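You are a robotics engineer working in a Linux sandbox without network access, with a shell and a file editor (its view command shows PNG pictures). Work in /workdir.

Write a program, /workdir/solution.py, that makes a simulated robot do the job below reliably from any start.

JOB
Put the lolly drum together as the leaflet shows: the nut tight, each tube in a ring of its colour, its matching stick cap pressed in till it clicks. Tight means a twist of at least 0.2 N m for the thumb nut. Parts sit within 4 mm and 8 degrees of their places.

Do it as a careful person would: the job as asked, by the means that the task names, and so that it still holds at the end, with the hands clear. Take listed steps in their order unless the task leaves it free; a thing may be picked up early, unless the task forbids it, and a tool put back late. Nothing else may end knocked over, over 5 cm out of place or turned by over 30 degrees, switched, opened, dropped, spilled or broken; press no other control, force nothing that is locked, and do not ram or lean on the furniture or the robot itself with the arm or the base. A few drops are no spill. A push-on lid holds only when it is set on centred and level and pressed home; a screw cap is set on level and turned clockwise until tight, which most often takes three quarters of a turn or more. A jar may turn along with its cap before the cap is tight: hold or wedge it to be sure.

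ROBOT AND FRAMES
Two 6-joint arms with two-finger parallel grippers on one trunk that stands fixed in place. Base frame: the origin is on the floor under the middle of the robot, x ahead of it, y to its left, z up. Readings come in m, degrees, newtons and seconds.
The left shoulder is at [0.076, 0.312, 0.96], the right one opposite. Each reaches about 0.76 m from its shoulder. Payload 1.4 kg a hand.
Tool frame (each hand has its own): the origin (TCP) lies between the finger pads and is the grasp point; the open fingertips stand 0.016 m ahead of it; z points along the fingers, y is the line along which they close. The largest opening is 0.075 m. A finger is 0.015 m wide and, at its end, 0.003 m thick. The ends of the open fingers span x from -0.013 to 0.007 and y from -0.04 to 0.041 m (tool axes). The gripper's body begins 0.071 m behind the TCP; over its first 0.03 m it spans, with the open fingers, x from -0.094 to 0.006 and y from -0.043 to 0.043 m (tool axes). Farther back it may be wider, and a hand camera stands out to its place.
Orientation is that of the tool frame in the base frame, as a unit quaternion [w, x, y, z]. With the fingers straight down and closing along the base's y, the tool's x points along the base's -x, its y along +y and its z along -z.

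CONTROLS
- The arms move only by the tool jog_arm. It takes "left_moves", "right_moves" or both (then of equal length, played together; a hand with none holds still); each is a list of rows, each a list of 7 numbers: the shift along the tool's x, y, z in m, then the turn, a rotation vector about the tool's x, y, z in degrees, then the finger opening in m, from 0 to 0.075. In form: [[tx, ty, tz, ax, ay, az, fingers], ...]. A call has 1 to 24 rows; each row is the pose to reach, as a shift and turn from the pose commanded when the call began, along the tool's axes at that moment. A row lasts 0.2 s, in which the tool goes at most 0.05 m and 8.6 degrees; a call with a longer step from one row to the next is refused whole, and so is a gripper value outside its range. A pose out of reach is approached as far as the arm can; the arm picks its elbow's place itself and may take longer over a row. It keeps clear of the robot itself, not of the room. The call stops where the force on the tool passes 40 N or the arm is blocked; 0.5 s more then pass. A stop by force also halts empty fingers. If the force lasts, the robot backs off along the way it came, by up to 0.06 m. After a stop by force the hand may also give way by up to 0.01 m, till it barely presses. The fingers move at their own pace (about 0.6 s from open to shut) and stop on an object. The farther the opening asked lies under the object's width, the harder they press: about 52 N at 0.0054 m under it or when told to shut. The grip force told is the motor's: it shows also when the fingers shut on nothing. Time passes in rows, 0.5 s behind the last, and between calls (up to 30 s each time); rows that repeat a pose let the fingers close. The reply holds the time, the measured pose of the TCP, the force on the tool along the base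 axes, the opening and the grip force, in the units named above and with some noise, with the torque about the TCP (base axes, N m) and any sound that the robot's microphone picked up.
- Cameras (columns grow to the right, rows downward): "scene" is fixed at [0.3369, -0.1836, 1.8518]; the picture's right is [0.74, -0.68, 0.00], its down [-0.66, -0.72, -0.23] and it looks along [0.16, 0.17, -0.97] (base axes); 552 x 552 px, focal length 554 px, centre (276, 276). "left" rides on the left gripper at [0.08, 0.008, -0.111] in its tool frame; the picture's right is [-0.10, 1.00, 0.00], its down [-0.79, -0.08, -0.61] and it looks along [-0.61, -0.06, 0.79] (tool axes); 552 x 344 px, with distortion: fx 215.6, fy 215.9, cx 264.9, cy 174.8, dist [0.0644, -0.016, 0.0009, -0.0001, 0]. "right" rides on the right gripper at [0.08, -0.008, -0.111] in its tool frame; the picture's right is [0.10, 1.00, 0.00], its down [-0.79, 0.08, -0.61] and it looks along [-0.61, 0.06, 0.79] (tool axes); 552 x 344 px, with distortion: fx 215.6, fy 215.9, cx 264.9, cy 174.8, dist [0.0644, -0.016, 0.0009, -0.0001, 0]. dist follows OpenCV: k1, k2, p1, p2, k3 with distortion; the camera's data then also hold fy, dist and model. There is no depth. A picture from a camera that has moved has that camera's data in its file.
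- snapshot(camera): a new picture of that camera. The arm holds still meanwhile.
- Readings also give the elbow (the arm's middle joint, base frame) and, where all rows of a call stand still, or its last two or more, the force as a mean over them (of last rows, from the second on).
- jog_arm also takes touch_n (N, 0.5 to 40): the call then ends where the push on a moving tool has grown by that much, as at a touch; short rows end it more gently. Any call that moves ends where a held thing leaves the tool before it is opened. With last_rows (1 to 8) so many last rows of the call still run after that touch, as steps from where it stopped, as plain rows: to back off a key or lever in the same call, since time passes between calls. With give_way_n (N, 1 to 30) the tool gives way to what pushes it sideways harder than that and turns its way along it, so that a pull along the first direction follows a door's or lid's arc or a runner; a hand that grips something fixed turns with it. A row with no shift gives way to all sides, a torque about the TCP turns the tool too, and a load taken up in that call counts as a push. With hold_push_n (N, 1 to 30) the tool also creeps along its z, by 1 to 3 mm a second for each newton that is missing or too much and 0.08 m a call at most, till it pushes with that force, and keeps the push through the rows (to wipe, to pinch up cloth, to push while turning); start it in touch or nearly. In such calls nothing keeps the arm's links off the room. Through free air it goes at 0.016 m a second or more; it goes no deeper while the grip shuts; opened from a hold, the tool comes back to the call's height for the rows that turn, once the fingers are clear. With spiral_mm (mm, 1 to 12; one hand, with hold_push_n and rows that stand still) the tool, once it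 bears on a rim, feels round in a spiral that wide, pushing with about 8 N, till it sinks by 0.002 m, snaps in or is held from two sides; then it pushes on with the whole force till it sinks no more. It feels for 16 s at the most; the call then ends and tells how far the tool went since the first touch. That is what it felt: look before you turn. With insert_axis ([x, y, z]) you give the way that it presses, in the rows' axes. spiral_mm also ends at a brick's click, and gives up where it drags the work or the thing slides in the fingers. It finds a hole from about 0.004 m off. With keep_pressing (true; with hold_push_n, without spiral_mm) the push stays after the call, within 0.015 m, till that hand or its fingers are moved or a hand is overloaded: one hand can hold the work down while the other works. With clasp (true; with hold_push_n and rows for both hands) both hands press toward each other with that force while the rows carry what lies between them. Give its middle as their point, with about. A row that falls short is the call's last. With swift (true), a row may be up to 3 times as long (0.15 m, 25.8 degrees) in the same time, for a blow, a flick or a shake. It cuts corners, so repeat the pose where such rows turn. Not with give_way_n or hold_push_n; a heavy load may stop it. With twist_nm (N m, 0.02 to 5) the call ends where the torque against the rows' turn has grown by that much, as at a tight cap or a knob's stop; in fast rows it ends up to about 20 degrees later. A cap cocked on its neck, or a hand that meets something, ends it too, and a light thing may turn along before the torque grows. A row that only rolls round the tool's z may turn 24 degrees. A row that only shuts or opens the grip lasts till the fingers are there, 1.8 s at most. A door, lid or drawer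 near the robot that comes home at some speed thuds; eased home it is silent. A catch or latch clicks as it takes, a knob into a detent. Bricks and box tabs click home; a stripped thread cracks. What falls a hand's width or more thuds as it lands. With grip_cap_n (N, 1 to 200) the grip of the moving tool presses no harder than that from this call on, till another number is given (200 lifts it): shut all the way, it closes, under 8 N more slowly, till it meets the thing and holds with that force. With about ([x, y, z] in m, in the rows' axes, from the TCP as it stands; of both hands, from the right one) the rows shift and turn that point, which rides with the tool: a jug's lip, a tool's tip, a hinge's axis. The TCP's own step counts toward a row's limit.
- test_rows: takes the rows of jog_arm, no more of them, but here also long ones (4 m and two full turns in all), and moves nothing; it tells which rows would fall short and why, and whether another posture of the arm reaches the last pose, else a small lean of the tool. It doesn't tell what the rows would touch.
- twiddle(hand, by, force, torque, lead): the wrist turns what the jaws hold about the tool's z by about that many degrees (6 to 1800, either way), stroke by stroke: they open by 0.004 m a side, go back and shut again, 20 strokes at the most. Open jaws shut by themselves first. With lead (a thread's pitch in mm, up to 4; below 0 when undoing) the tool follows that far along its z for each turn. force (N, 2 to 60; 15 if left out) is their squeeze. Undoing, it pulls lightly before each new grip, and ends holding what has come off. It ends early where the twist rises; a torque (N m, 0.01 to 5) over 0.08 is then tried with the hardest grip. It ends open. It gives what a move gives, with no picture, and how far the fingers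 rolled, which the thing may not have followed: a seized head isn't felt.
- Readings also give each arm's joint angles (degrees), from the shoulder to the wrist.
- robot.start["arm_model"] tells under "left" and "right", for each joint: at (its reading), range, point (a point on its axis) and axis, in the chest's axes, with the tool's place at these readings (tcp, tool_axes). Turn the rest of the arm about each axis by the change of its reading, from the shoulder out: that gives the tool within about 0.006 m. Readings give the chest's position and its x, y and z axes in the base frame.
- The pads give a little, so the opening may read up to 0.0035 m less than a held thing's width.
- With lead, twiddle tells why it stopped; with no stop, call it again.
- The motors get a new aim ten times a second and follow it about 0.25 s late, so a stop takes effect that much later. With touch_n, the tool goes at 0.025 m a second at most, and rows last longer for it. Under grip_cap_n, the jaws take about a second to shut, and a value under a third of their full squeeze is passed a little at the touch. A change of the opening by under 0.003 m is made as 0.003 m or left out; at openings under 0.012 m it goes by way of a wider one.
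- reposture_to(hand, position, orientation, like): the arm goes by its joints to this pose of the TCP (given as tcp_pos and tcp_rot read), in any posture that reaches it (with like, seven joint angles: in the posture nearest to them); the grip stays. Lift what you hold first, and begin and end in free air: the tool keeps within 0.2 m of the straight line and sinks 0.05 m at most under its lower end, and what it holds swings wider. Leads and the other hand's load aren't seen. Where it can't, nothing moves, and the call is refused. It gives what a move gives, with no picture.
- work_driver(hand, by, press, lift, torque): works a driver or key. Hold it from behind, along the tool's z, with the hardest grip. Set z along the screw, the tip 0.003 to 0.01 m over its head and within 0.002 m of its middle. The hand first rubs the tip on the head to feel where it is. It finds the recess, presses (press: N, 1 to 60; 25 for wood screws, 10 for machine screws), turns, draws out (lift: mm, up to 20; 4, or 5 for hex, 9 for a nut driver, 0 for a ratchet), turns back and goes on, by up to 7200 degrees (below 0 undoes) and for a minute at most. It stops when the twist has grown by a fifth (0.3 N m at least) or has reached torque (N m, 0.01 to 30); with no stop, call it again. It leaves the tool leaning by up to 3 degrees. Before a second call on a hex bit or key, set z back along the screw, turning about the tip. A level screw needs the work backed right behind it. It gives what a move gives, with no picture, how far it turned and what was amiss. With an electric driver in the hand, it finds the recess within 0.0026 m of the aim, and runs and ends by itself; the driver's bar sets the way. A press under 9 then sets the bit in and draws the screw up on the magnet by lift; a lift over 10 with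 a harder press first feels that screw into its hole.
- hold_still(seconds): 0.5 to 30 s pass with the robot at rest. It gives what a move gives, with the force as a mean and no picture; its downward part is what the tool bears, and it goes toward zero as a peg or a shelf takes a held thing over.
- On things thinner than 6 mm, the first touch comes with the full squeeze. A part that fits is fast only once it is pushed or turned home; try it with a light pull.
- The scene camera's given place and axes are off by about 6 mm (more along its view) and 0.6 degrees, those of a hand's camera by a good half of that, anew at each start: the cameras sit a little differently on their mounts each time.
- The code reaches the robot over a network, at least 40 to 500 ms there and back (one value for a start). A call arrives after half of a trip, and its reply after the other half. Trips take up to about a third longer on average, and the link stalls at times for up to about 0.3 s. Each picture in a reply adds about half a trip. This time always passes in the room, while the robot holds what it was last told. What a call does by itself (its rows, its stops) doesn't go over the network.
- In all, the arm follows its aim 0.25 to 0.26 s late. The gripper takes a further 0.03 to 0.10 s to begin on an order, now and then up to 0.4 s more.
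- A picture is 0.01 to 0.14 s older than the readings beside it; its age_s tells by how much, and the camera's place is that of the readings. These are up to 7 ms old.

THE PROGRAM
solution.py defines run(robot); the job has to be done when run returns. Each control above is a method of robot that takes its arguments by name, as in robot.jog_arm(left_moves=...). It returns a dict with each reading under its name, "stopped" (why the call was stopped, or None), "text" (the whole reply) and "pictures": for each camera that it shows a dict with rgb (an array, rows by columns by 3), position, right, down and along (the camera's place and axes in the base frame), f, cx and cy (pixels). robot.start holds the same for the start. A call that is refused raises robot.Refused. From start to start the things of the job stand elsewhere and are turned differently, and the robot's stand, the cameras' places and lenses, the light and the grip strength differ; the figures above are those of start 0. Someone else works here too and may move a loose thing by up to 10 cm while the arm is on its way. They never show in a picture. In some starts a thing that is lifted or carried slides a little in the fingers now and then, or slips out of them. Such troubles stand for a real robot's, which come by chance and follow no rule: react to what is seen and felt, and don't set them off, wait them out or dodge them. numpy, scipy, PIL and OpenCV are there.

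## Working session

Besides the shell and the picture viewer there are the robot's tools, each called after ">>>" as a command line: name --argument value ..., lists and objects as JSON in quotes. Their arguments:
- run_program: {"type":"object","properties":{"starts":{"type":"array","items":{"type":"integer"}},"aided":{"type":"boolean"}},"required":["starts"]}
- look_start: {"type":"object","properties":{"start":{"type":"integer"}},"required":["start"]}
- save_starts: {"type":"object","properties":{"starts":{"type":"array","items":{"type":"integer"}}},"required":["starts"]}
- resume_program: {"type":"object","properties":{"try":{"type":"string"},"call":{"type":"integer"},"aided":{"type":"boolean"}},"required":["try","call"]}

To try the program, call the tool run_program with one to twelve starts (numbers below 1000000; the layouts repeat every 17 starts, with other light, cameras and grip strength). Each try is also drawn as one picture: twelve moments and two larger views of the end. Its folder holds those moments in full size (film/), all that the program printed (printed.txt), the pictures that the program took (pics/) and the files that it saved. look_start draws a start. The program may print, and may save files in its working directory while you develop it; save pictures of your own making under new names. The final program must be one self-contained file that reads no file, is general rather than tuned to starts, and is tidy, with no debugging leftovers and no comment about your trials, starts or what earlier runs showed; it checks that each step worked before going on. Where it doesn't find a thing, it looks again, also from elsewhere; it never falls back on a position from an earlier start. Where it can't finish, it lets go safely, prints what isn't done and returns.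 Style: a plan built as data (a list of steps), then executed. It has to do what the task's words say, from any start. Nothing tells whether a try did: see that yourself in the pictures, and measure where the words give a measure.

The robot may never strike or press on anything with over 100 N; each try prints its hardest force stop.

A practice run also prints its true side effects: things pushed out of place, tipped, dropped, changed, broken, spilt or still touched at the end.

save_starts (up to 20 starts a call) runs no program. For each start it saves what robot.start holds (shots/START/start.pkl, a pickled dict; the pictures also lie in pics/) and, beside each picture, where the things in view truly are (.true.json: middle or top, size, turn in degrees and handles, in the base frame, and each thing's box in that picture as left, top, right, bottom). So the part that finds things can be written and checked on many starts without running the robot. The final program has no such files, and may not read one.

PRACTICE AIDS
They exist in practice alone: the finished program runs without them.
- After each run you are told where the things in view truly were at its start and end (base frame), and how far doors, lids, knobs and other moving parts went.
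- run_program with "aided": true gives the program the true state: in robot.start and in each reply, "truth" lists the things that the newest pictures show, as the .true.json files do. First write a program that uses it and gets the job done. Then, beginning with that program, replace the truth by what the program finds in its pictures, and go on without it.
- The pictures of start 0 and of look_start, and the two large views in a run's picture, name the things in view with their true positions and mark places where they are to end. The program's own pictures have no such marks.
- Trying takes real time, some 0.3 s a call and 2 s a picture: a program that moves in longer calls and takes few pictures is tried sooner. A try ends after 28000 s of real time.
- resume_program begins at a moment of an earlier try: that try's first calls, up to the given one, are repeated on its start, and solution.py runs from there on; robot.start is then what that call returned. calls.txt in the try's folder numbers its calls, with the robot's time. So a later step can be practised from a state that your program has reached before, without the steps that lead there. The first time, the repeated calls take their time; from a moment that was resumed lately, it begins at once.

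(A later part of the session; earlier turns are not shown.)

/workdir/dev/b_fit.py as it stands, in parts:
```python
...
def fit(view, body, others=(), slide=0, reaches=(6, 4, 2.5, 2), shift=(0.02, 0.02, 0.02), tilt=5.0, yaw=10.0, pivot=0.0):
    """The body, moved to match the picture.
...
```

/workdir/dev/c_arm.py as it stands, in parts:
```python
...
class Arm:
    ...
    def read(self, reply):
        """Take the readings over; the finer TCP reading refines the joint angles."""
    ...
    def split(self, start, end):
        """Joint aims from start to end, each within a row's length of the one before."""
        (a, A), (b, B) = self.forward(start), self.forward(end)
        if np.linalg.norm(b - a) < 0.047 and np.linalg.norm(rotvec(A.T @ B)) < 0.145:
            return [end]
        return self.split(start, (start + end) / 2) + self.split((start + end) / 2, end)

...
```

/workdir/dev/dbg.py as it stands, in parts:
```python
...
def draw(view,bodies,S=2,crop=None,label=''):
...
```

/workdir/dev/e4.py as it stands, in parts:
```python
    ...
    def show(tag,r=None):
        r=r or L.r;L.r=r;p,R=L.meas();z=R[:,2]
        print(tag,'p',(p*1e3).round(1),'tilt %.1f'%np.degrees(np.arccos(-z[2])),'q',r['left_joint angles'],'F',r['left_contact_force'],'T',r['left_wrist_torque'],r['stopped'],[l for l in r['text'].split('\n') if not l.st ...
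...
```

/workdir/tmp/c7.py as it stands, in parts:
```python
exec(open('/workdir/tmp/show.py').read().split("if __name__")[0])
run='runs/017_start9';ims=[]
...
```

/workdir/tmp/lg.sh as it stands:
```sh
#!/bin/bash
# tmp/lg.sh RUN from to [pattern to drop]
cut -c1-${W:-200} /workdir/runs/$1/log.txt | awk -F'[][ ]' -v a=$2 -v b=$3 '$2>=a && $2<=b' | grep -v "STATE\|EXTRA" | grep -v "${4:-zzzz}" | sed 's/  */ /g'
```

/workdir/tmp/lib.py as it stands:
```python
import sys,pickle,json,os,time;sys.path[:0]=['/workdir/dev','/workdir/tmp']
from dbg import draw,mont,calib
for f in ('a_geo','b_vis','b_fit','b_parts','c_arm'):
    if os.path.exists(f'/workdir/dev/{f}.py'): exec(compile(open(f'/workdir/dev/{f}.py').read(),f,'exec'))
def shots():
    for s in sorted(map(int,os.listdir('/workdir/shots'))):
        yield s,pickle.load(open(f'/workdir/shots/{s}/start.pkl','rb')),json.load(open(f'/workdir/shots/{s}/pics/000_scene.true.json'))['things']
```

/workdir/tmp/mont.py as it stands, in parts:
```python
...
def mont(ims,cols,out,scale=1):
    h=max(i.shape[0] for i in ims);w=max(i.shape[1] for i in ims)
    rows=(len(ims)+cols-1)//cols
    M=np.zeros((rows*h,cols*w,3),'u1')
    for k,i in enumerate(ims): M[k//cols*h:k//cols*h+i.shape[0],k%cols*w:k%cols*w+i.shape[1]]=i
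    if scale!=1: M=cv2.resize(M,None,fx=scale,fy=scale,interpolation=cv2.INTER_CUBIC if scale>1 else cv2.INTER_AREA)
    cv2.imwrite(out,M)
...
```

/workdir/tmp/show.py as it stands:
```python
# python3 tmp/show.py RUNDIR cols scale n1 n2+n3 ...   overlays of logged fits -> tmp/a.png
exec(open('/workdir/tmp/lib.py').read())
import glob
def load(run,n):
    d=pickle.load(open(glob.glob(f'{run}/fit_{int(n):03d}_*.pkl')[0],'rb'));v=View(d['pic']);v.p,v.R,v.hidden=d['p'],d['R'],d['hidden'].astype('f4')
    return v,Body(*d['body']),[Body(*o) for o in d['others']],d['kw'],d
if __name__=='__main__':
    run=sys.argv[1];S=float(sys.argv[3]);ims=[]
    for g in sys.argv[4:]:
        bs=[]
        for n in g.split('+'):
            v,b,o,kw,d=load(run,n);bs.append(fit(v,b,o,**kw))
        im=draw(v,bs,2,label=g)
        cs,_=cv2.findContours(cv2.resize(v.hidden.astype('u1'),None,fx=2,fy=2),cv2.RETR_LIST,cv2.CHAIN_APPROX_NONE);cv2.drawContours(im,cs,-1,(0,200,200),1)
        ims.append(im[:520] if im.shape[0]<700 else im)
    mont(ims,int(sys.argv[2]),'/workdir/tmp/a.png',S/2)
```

```bash
cd /workdir && W=120 tmp/lg.sh 019_start21 0 16; echo; W=120 tmp/lg.sh 019_start22 6 10;W=120 tmp/lg.sh 019_start22 70 75; echo; W=120 tmp/lg.sh 019_start16 410 413
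```

```text
[0 0s] ===== 0 survey 0
[3 5s] survey drum [598. 24. 720.] 0.0 1.13
[3 5s] survey plate [672. 278. 720.] -93.0 0.84
[3 5s] survey tubes [ 486. -224. 720.] -96.0 0.65
[3 5s] tubes ['red', 'orange', 'green', 'green', 'orange', 'red']
[3 5s] survey caps [482. 264. 720.] -87.0 0.46
[3 5s] caps ['orange', 'red', 'green', 'orange', 'green', 'red']
[3 5s] survey nut [428. 28. 720.] 0.0 1.26
[3 5s] ===== 1 fit_plate 0
[5 11s] fit 1 shiny 3 seen 220 sup 0.65 moved [ 4.1 14.6 11. ] turn [-0.2 -2.7 -0. ]
[5 11s] fit 2 shiny 3 seen 214 sup 0.63 moved [ 0.1 0. -0. ] turn [ 0. -0. -0.]
[5 11s] choose left [672. 278. 744.] [ 47.8 -39.5 44. 0. ] ahead -2
[7 17s] fit 3 steel 15 seen 603 sup 0.96 moved [-5. 3.9 1.5] turn [-0.6 -0.4 -1.5]
[9 20s] fit 4 steel 15 seen 852 sup 0.96 moved [0.8 0.3 0.5] turn [-0. -0. 0.]
[12 25s] shut [ 1.9 -0.1 1.4] 0.0367 [6.4 0.1 0. ]
[14 27s] fit 5 shiny 3 seen 231 sup 0.67 moved [-0.4 0.4 0.2] turn [ 0.3 0.4 -0. ]
[14 27s] fit 6 shiny 3 seen 231 sup 0.67 moved [ 0. 0. -0.] turn [-0. -0. 0.]
[16 32s] fit 7 steel 15 seen 177 sup 0.41 moved [-18.7 19.1 4.9] turn [2.7 2.5 4.8]
[16 32s] fit 8 steel 15 seen 174 sup 0.41 moved [-19.7 17.7 5.4] turn [2.5 2.5 5.1]
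[16 32s] TROUBLE a thing is not where it was expected

[8 17s] fit 3 steel 15 seen 573 sup 0.98 moved [-17. -1.9 -3.2] turn [-0.8 2.3 2.2]
[10 19s] fit 4 steel 15 seen 59 sup 0.07 moved [0.7 1.9 6.3] turn [ -3.1 -1.9 -12.7]
[10 19s] fit 5 steel 15 seen 80 sup 0.09 moved [ 8.8 -2.4 15.4] turn [-3.3 1.4 -1.6]
[10 19s] TROUBLE a thing is not where it was expected
[71 116s] fit 23 steel 15 seen 584 sup 0.92 moved [ 4.5 -0.3 0.3] turn [ 0.2 -0.1 -2.5]
[71 116s] ===== 4 start_nut 0
[73 122s] choose left [474.1 -2.8 880.3] [ 40.1 -36.2 40.1 0. ] ahead -36
[75 126s] fit 24 steel 15 seen 545 sup 0.90 moved [ 3.5 -0.1 -9.7] turn [-0.3 -0.2 1.5]
[75 126s] fit 25 dark 3 seen 6 sup 0.13 moved [-0.1 -0.1 -0.3] turn [-0. -0.1 -0. ]
[75 126s] fit 26 dark 3 seen 16 sup 0.24 moved [ 2.3 3. -4.3] turn [ 0.4 0.2 -0. ]
[75 126s] TROUBLE a thing is not where it was expected

[411 726s] fit 152 orange 10 seen 180 sup 0.74 moved [-2.7 0. -1.5] turn [1. 0.5 0.1]
[413 728s] fit 153 orange 2 seen 9 sup 0.13 moved [0.2 5.6 3.1] turn [-0. 0. -0.]
[413 728s] fit 154 orange 2 seen 17 sup 0.24 moved [-0.1 7.2 -0.3] turn [-0. -0. -0.]
[413 728s] TROUBLE a thing is not where it was expected
```

```bash
cd /workdir && cat > tmp/show2.py <<'E'
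# python3 tmp/show2.py cols scale run:n1+n2 ...
exec(open('/workdir/tmp/show.py').read().split("if __name__")[0])
ims=[]
for g in sys.argv[3:]:
    run,ns=g.split(':');bs=[]
    for n in ns.split('+'):
        v,b,o,kw,d=load('/workdir/runs/'+run.replace('_','_start'),n);bs.append(fit(v,b,o,**kw))
    im=draw(v,bs,2,label=g)
    cs,_=cv2.findContours(cv2.resize(v.hidden.astype('u1'),None,fx=2,fy=2),cv2.RETR_LIST,cv2.CHAIN_APPROX_NONE);cv2.drawContours(im,cs,-1,(0,200,200),1)
    ims.append(im[:520] if im.shape[0]<700 else im)
mont(ims,int(sys.argv[1]),'/workdir/tmp/a.png',float(sys.argv[2])/2)
E
python3 tmp/show2.py 2 1.5 019_21:7 019_22:4 019_22:24+26 019_16:153 019_16:152 019_21:5; W=120 tmp/lg.sh 019_start22 56 66 | head -20
```

```text
[56 88s] fit 21 dark 3 seen 52 sup 0.63 moved [-1.1 0.8 2. ] turn [-0. -0. 0.]
[58 91s] shut [-1. 1.7 -0.7] 0.027 [-1.4 1. 2.4]
[59 92s] ===== 3 pull_drum 0
[60 98s] choose right [571.1 43.1 841.2] [42. 33.9 42. 0. ] ahead 34
[63 104s] fit 22 steel 15 seen 709 sup 0.93 moved [-3.6 3.2 7.7] turn [ 1.6 -1. 0.4]
[66 109s] hub 0.0369
```

View /workdir/tmp/a.png

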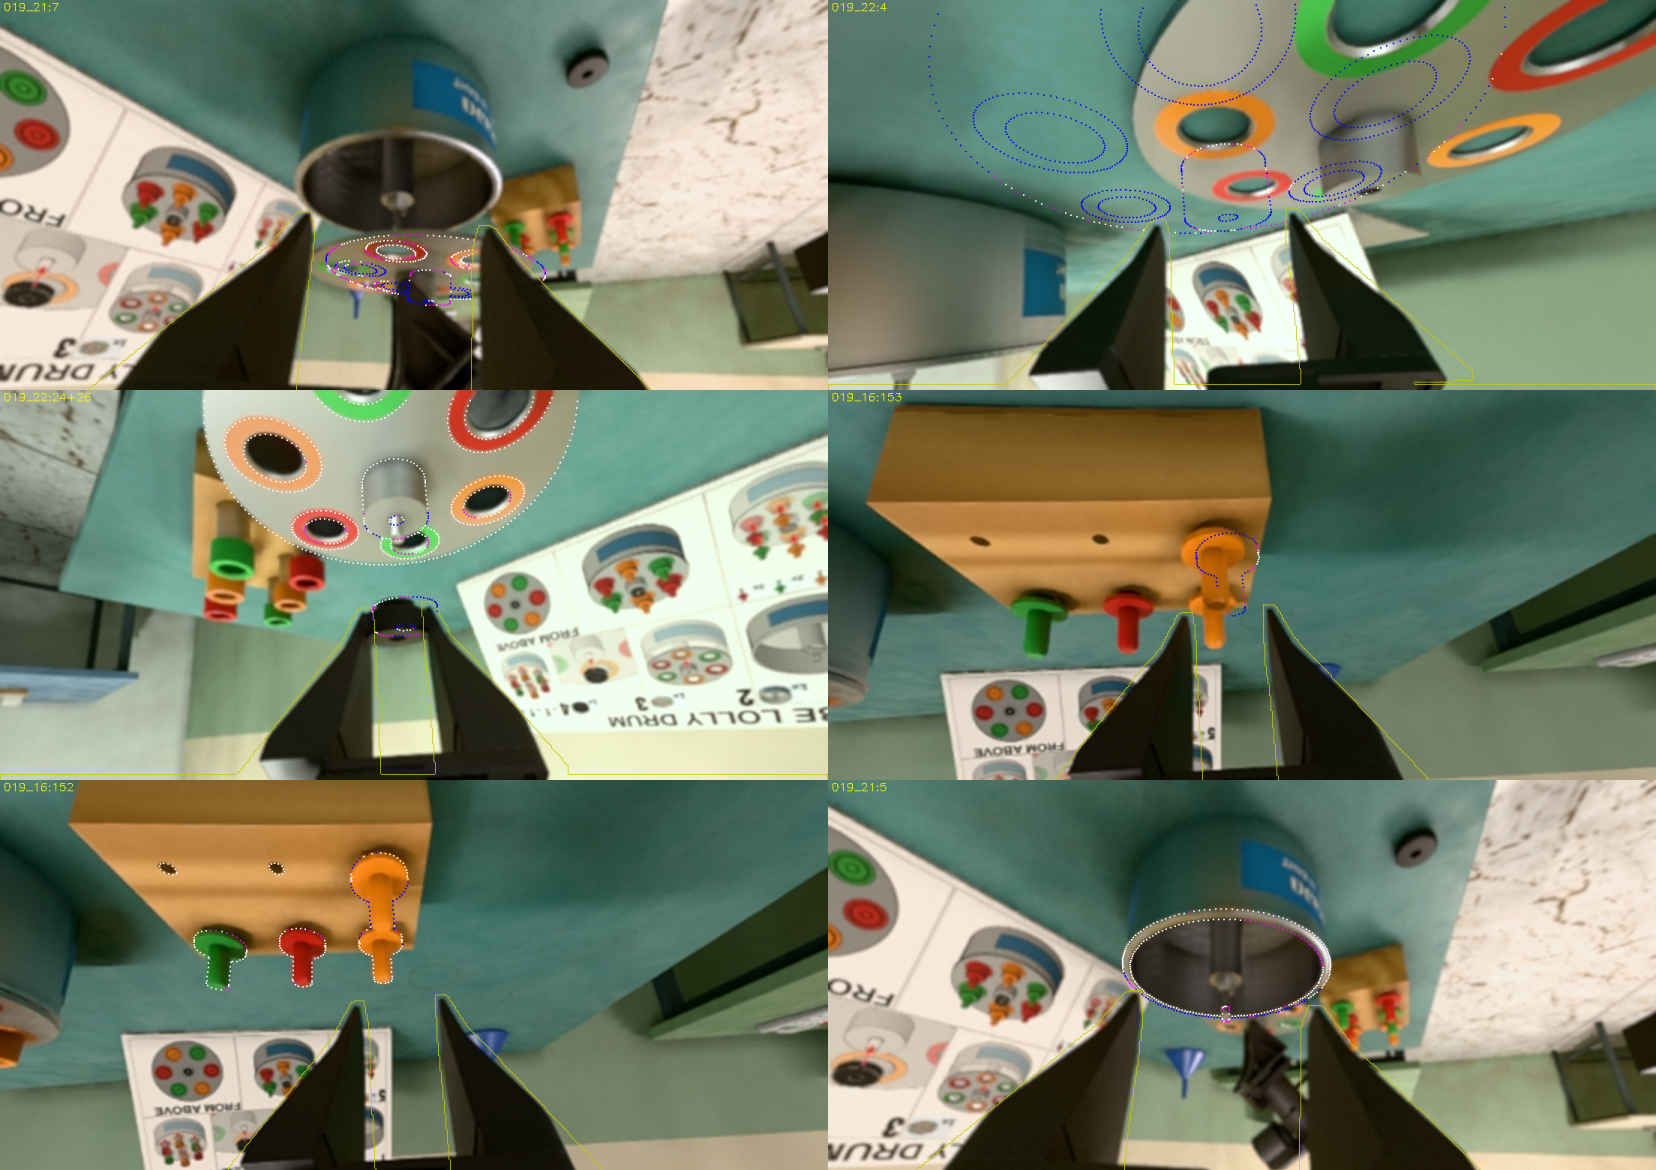

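```bash
cd /workdir && ls && ls dev tmp | head -100 && wc -l dev/*.py solution.py && cat build.sh
```

```text
build.sh
dev
old
pics
runs
shots
solution.py
start0
tmp
dev:
a_geo.py
b_fit.py
b_parts.py
b_vis.py
base0.py
c_arm.py
d_job.py
dbg.py
e1.py
e10.py
e11.py
e12.py
e2.py
e3.py
e4.py
e5.py
e6.py
e7.py
e8.py
e9.py
old_job.py
vis.py
z_dev.py

tmp:
a.png
b.png
c.png
c1.py
c2.py
c3.py
c4.py
c5.py
c6.py
c7.py
crop.py
d.png
drumitems.pkl
f1.py
f2.py
f3.py
k1.py
kin.py
lg.sh
lib.py
mont.py
r1.py
r2.py
s1.py
show.py
show2.py
sum.py
t.py
top0.png
top4.png
top8.png
v1.py
v2.py
v3.py
    61 dev/a_geo.py
   182 dev/b_fit.py
   100 dev/b_parts.py
    69 dev/b_vis.py
    32 dev/base0.py
   302 dev/c_arm.py
   499 dev/d_job.py
    50 dev/dbg.py
    21 dev/e1.py
    61 dev/e10.py
    15 dev/e11.py
     5 dev/e12.py
    22 dev/e2.py
    25 dev/e3.py
    33 dev/e4.py
    25 dev/e5.py
    20 dev/e6.py
    66 dev/e7.py
    46 dev/e8.py
    36 dev/e9.py
   224 dev/old_job.py
   240 dev/vis.py
    66 dev/z_dev.py
  1300 solution.py
  3500 total
#!/bin/bash
# usage: build.sh job-file [more files]   (dev build)
cd /workdir; cat dev/a_geo.py dev/b_vis.py <(echo;echo) dev/b_fit.py <(echo;echo) dev/b_parts.py <(echo;echo) dev/c_arm.py dev/z_dev.py "$@" > solution.py; python3 -c "import ast;ast.parse(open('/workdir/solution.py').read())"
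```

```bash
cd /workdir && cat dev/a_geo.py dev/b_vis.py
```

```text
import cv2
import numpy as np
from scipy.spatial.transform import Rotation

UP = np.array([0.0, 0.0, 1.0])


# ---------------------------------------------------------------- geometry

def rot(vector):
    return Rotation.from_rotvec(vector).as_matrix()


def rotvec(matrix):
    return Rotation.from_matrix(matrix).as_rotvec()


def rot_z(degrees):
    return rot(UP * np.radians(degrees))


def level(heading):
    """The horizontal unit vector of a heading in degrees."""
    return np.array([np.cos(np.radians(heading)), np.sin(np.radians(heading)), 0.0])


def bearing(vector):
    return np.degrees(np.arctan2(vector[1], vector[0]))


def cross(a, b):
    return np.array([a[1] * b[2] - a[2] * b[1], a[2] * b[0] - a[0] * b[2], a[0] * b[1] - a[1] * b[0]])


def between(a, b):
    """The smallest rotation that takes unit vector a to b."""
    axis = cross(a, b)
    return rot(axis * np.arctan2(np.linalg.norm(axis), a @ b) / max(np.linalg.norm(axis), 1e-12))


def attitude(heading, tilt):
    """Tool orientation: fingers close level and lean from straight down by tilt toward the heading."""
    return rot_z(heading) @ rot([0, -np.radians(tilt), 0]) @ np.diag([-1.0, 1.0, -1.0])


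def wrap(angle, period=360.0):
    return (angle + period / 2) % period - period / 2


def flat(vector):
    return float(np.hypot(vector[0], vector[1]))


def ramp(x, zero, one):
    return np.clip((x - zero) / (one - zero), 0.0, 1.0)


class Trouble(Exception):
    """A step did not work out."""


# ---------------------------------------------------------------- pictures

COLOURS = ('red', 'green', 'orange')
TABLE_TINT = np.array([0.76, 1.18, 1.06])


class View:
    """A picture with its camera, and maps of how much each pixel looks like each paint."""

    def __init__(self, picture):
        u, _, vt = np.linalg.svd(np.column_stack([picture['right'], picture['down'], picture['along']]))
        self.R, self.p = u @ vt, np.array(picture['position'], float)
        self.f = np.array([picture['f'], picture.get('fy', picture['f'])])
        self.c = np.array([picture['cx'], picture['cy']]) - 0.5
        self.dist = np.array(picture.get('dist', np.zeros(5)), float)
        rgb = np.asarray(picture['rgb'], np.float32) / 255
        self.size = np.array(rgb.shape[1::-1])
        self.hidden = np.zeros(rgb.shape[:2], np.float32)
        hue, sat, val = cv2.split(cv2.cvtColor(cv2.blur(rgb, (5, 5)), cv2.COLOR_RGB2HSV))
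        table = (hue > 135) & (hue < 200) & (sat > 0.25) & (val > 0.15) & (rgb[..., 1] > 0.1)
        if table.mean() > 0.02:
            tint = np.median(rgb[table] / rgb[table].mean(1, keepdims=True), 0)
            rgb = rgb * np.clip((TABLE_TINT / tint) ** 0.7, 0.85, 1.18).astype(np.float32)
        self.rgb = rgb
        hue, sat, val = cv2.split(cv2.cvtColor(cv2.GaussianBlur(rgb, (0, 0), 0.7), cv2.COLOR_RGB2HSV))
        hue = (hue + 60) % 360 - 60
        lit = ramp(sat * val, 0.08, 0.2)
        self.maps = {
            'red': lit * ramp(sat, 0.25, 0.6) * ramp(hue, 22, 8) * ramp(hue, -35, -20),
            'orange': lit * ramp(sat, 0.25, 0.6) * ramp(hue, 8, 18) * ramp(hue, 46, 26),
            'green': lit * ramp(sat, 0.2, 0.5) * ramp(hue, 70, 100) * ramp(hue, 165, 145),
            'blue': lit * ramp(sat, 0.45, 0.7) * ramp(hue, 185, 197) * ramp(hue, 235, 220),
            'dark': ramp(val, 0.36, 0.14) * (1 - ramp(sat * val, 0.08, 0.16)),
            'steel': ramp(sat, 0.4, 0.15) * ramp(val, 0.15, 0.3),
            'table': ramp(sat, 0.15, 0.3) * ramp(hue, 145, 160) * ramp(hue, 200, 188),
            'bright': val}
        self.maps['painted'] = np.max([self.maps[colour] for colour in COLOURS], 0)

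    def distort(self, xy):
        k1, k2, p1, p2, k3 = self.dist
        x, y = xy[..., 0], xy[..., 1]
        r2 = np.minimum(x * x + y * y, 3.5)
        k = 1 + r2 * (k1 + r2 * (k2 + r2 * k3))
        return np.stack([x * k + 2 * p1 * x * y + p2 * (r2 + 2 * x * x),
                         y * k + p1 * (r2 + 2 * y * y) + 2 * p2 * x * y], -1)

    def project(self, points):
        q = (points - self.p) @ self.R
        return self.distort(q[..., :2] / np.maximum(q[..., 2:], 1e-3)) * self.f + self.c

    def rays(self, pixels):
        want = (pixels - self.c) / self.f
        xy = want.copy()
        for _ in range(6):
            xy += want - self.distort(xy)
        return np.concatenate([xy, np.ones_like(xy[..., :1])], -1) @ self.R.T

    def shows(self, pixels, margin=3):
        inside = np.all((pixels > margin) & (pixels < self.size - 1 - margin), -1)
        return inside & (self.sample(self.hidden, pixels) < 0.5)

    @staticmethod
    def sample(image, pixels):
        xy = np.clip(pixels, -1e4, 1e4).astype(np.float32)
        values = cv2.remap(image, xy.reshape(len(xy), -1, 2), None, cv2.INTER_LINEAR, borderMode=cv2.BORDER_REPLICATE)
        return values.reshape(xy.shape[:-1] + image.shape[2:])

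    def paint(self, name, points):
        return self.sample(self.maps[name], self.project(points))
```

```bash
cd /workdir && cat dev/b_fit.py
```

```text
class Body:
    """Upright cylinders (x, y, radius, foot, top, paint) that move as one."""

    def __init__(self, pieces, p, R=np.eye(3)):
        self.pieces, self.p, self.R = pieces, np.array(p, float), R
        self.seen, self.support = 0, 0.0

    def at(self, local):
        return self.p + np.asarray(local) @ self.R.T

    def moved(self, shift):
        return Body(self.pieces, self.p + shift, self.R)

    @property
    def yaw(self):
        return np.degrees(np.arctan2(self.R[1, 0], self.R[0, 0]))

    @property
    def tilt(self):
        return np.degrees(np.arccos(min(self.R[2, 2], 1.0)))

    def depths(self, origin, rays):
        """How far along each ray each piece is met (inf where it is missed)."""
        x, y, r, z0, z1 = np.array([piece[:5] for piece in self.pieces]).T
        o, d = (origin - self.p) @ self.R, rays @ self.R
        dx, dy, dz = (d[:, k:k + 1] for k in range(3))
        ox, oy, dz = o[0] - x, o[1] - y, dz + 1e-12
        a, b = dx * dx + dy * dy + 1e-12, ox * dx + oy * dy
        square = b * b - a * (ox * ox + oy * oy - r * r)
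        root = np.sqrt(np.maximum(square, 0))
        ta, tb = (z0 - o[2]) / dz, (z1 - o[2]) / dz
        near = np.maximum((-b - root) / a, np.minimum(ta, tb))
        far = np.minimum((-b + root) / a, np.maximum(ta, tb))
        return np.where((square > 0) & (near <= far) & (near > 0), near, np.inf)

    def outline(self, view, others=(), spacing=2.5):
        """Visible edge points: body coordinates, picture normals, paints inside and outside."""
        eye = (view.p - self.p) @ self.R
        points, tangents, outward, owner = [], [], [], []
        for k, (x, y, r, z0, z1, paint) in enumerate(self.pieces):
            if paint == 'blind':
                continue
            step = spacing * np.linalg.norm(eye - (x, y, z1)) / view.f[0]
            a = np.linspace(0, 2 * np.pi, int(np.clip(2 * np.pi * r / step, 12, 160)), endpoint=False)
            radial = np.stack([np.cos(a), np.sin(a), 0 * a], -1)
            for z in ([z1] if z1 - z0 < 5e-4 else [z0, z1]):
                points.append((x, y, z) + r * radial)
                tangents.append(np.cross(UP, radial))
                outward.append(radial)
                owner.append(np.full(len(a), k))
            gap = np.hypot(eye[0] - x, eye[1] - y)
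            count = int(min((z1 - z0) * gap / np.linalg.norm(eye - (x, y, z1)) / step, 30))
            if count and gap > r:
                z = z0 + (np.arange(count) + 0.5) * (z1 - z0) / count
                for sign in (-1, 1):
                    a = np.arctan2(eye[1] - y, eye[0] - x) + sign * np.arccos(r / gap)
                    side = np.array([np.cos(a), np.sin(a), 0])
                    points.append((x, y, 0) + r * side + np.outer(z, UP))
                    tangents.append(np.tile(UP, (count, 1)))
                    outward.append(np.tile(side, (count, 1)))
                    owner.append(np.full(count, k))
        points, tangents, outward, owner = map(np.concatenate, (points, tangents, outward, owner))
        pixels = view.project(self.at(points))
        depth = (self.at(points) - view.p) @ view.R[:, 2]
        along = view.project(self.at(points + 1e-4 * tangents)) - pixels
        normals = along[:, ::-1] * (1, -1) / (np.linalg.norm(along, axis=1, keepdims=True) + 1e-9)
        away = view.project(self.at(points + 1e-4 * outward)) - pixels
        normals *= np.where(np.sum(normals * away, 1, keepdims=True) < 0, -1, 1)
        bodies = [self, *others]
        paints = np.array([piece[5] for body in bodies for piece in body.pieces] + ['none'])

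        def met(offset):
            rays = view.rays(pixels + offset * normals)
            table = np.hstack([body.depths(view.p, rays) for body in bodies] + [np.full((len(rays), 1), 99.0)])
            return table.argmin(1), table.min(1)
        (inner, _), (outer, outer_depth) = met(-0.6), met(0.6)
        keep = view.shows(pixels) & (depth > 0.02) & (inner == owner) & (outer != owner)
        keep &= (outer_depth > depth - 0.004) & (paints[inner] != paints[outer])
        self.owner = owner[keep]  #DEV
        return points[keep], normals[keep], paints[inner][keep], paints[outer][keep]


def contrast(view, pixels, inner, outer):
    """For pixels across edges: a value that falls where the expected edge is, and whether there is one."""
    out = np.zeros(pixels.shape[:2], np.float32)
    known = np.zeros(len(pixels), bool)
    cues = [(inner == 'bore', 'bright', -2)]
    cues += [(side == paint, paint, sign) for side, sign in ((inner, 1), (outer, -1)) for paint in (*COLOURS, 'dark')]
    cues += [(inner == 'shiny', 'bright', 2), (outer == 'shiny', 'bright', -2)]
    for pick, paint, sign in cues:
        pick = pick & ~known
        if pick.any():
            out[pick] = sign * view.sample(view.maps[paint], pixels[pick])
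            known |= pick
    return out, known


def find_edges(view, pixels, normals, inner, outer, reach):
    """Where the edge truly lies along each normal (pixels), and how plain it is."""
    steps = np.arange(-reach - 3, reach + 3.1, 0.5)
    path = pixels[:, None] + steps[:, None] * normals[:, None]
    rgb = view.sample(view.rgb, path)
    value, known = contrast(view, path, inner, outer)
    change = 3.2 * np.linalg.norm(rgb[:, 4:-8] - rgb[:, 8:-4], axis=2)
    fall = value[:, 3:-9] - value[:, 9:-3]
    response = np.where(known[:, None], np.maximum(fall, 0) * np.sqrt(np.minimum(change, 1.5) + 0.1), change)
    offsets = steps[6:-6]
    response *= view.sample(view.hidden, path[:, 6:-6]) < 0.5
    best = np.argmax(np.minimum(response, 0.3 + 0.2 * response) * (1 - 0.3 * (offsets / reach) ** 2), 1)
    rows = np.arange(len(pixels))
    window = rgb[rows[:, None], best[:, None] + np.arange(1, 12)]
    way = window[:, 0] - window[:, -1]
    slope = np.maximum(np.einsum('nkc,nc->nk', window[:, :-2] - window[:, 2:], way), 0) ** 2 + 1e-15
    return offsets[best] + slope @ np.arange(-2, 2.1, 0.5) / slope.sum(1), ramp(response[rows, best], 0.05, 0.25)


def shift_onto(view, body, others, reach):
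    """Slide the body across the picture to where its outline matches best."""
    points, normals, inner, outer = body.outline(view, others, spacing=5)
    if len(points) < 8:
        return
    pixels = view.project(body.at(points))
    line = np.arange(-reach, reach + 1, 2.0)
    shifts = np.stack(np.meshgrid(line, line), -1).reshape(-1, 2)
    a, b = ((pixels + s * normals)[:, None] + shifts for s in (-2.5, 2.5))
    (inside, known), (outside, _) = contrast(view, a, inner, outer), contrast(view, b, inner, outer)
    change = 1.6 * np.linalg.norm(view.sample(view.rgb, a) - view.sample(view.rgb, b), axis=2)
    score = np.where(known[:, None], np.clip(inside - outside, -0.3, 0.6), np.minimum(change, 0.3))
    score = np.mean(score * view.shows(b), 0)
    best = shifts[np.argmax(score * (1 - 0.15 * np.sum(shifts ** 2, 1) / reach ** 2))]
    middle = body.at(points.mean(0))
    ray = view.rays(view.project(middle) + best)
    body.p = body.p + view.p + ray * np.linalg.norm(middle - view.p) / np.linalg.norm(ray) - middle


def fit(view, body, others=(), slide=0, reaches=(6, 4, 2.5, 2), shift=(0.02, 0.02, 0.02), tilt=5.0, yaw=10.0, pivot=0.0):
    """The body, moved to match the picture.

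    Its axis at the height of pivot may be off by shift (m: away from the camera, across, up), and the body
    by tilt and yaw (degrees). Slide and reaches (pixels) say how far to search.
    """
    pivot = pivot * UP
    p0, R0, body = body.at(pivot), body.R, body.moved(0.0)
    axes = np.kron(np.eye(2), rot_z(bearing(p0 - view.p)))
    prior = axes @ np.diag(1 / np.array([*shift, *np.radians([tilt, tilt, yaw])]) ** 2) @ axes.T
    if slide:
        shift_onto(view, body, others, slide)
    for reach in reaches:
        points, normals, inner, outer = body.outline(view, others)
        if len(points) < 8:
            return body
        pixels = view.project(body.at(points))
        offset, weight = find_edges(view, pixels, normals, inner, outer, reach)
        target = np.sum(pixels * normals, 1) + offset
        for scale in (reach, reach / 2, reach / 3):
            world, centre = body.at(points), body.at(pivot)
            across = np.sum(view.project(world) * normals, 1)
            slope = np.stack([np.sum(view.project(world + e) * normals, 1) - across for e in 1e-5 * np.eye(3)], 1) / 1e-5
            J = np.hstack([slope, np.cross(world - centre, slope)])
            miss = target - across
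            w = weight / (1 + (miss / scale) ** 2) ** 2 / 1.5 ** 2
            drift = np.concatenate([centre - p0, rotvec(body.R @ R0.T)])
            step = np.linalg.solve(J.T @ (J * w[:, None]) + prior, J.T @ (w * miss) - prior @ drift)
            body.R = rot(step[3:]) @ body.R
            body.p = centre + step[:3] - body.R @ pivot
        miss = miss - J @ step
    good = (weight > 0.3) & (np.abs(miss) < 1.0)
    body.seen, body.support = int(good.sum()), good.mean()
    body.dbg = (points, normals, inner, outer, target, weight, miss)  #DEV
    body.spread = np.sqrt(np.diag(np.linalg.inv(J.T @ (J * w[:, None]) + prior)))  #DEV
    return body


def locate(view, guesses, others=(), least=0.5, **options):
    """Where a thing stands: the first guess is fitted, and if that matches poorly, all are, searching wider."""
    found = fit(view, guesses[0], others, **options)
    if found.support < least + 0.15:
        wider = {**options, 'slide': max(options.get('slide', 0), 24), 'reaches': (10, 8, 6, 4, 2.5, 2)}
        found = max([found] + [fit(view, guess, others, **wider) for guess in guesses], key=lambda body: body.support)
    if found.support < least or found.seen < 10:
        raise Trouble('a thing is not where it was expected')
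    return found
```

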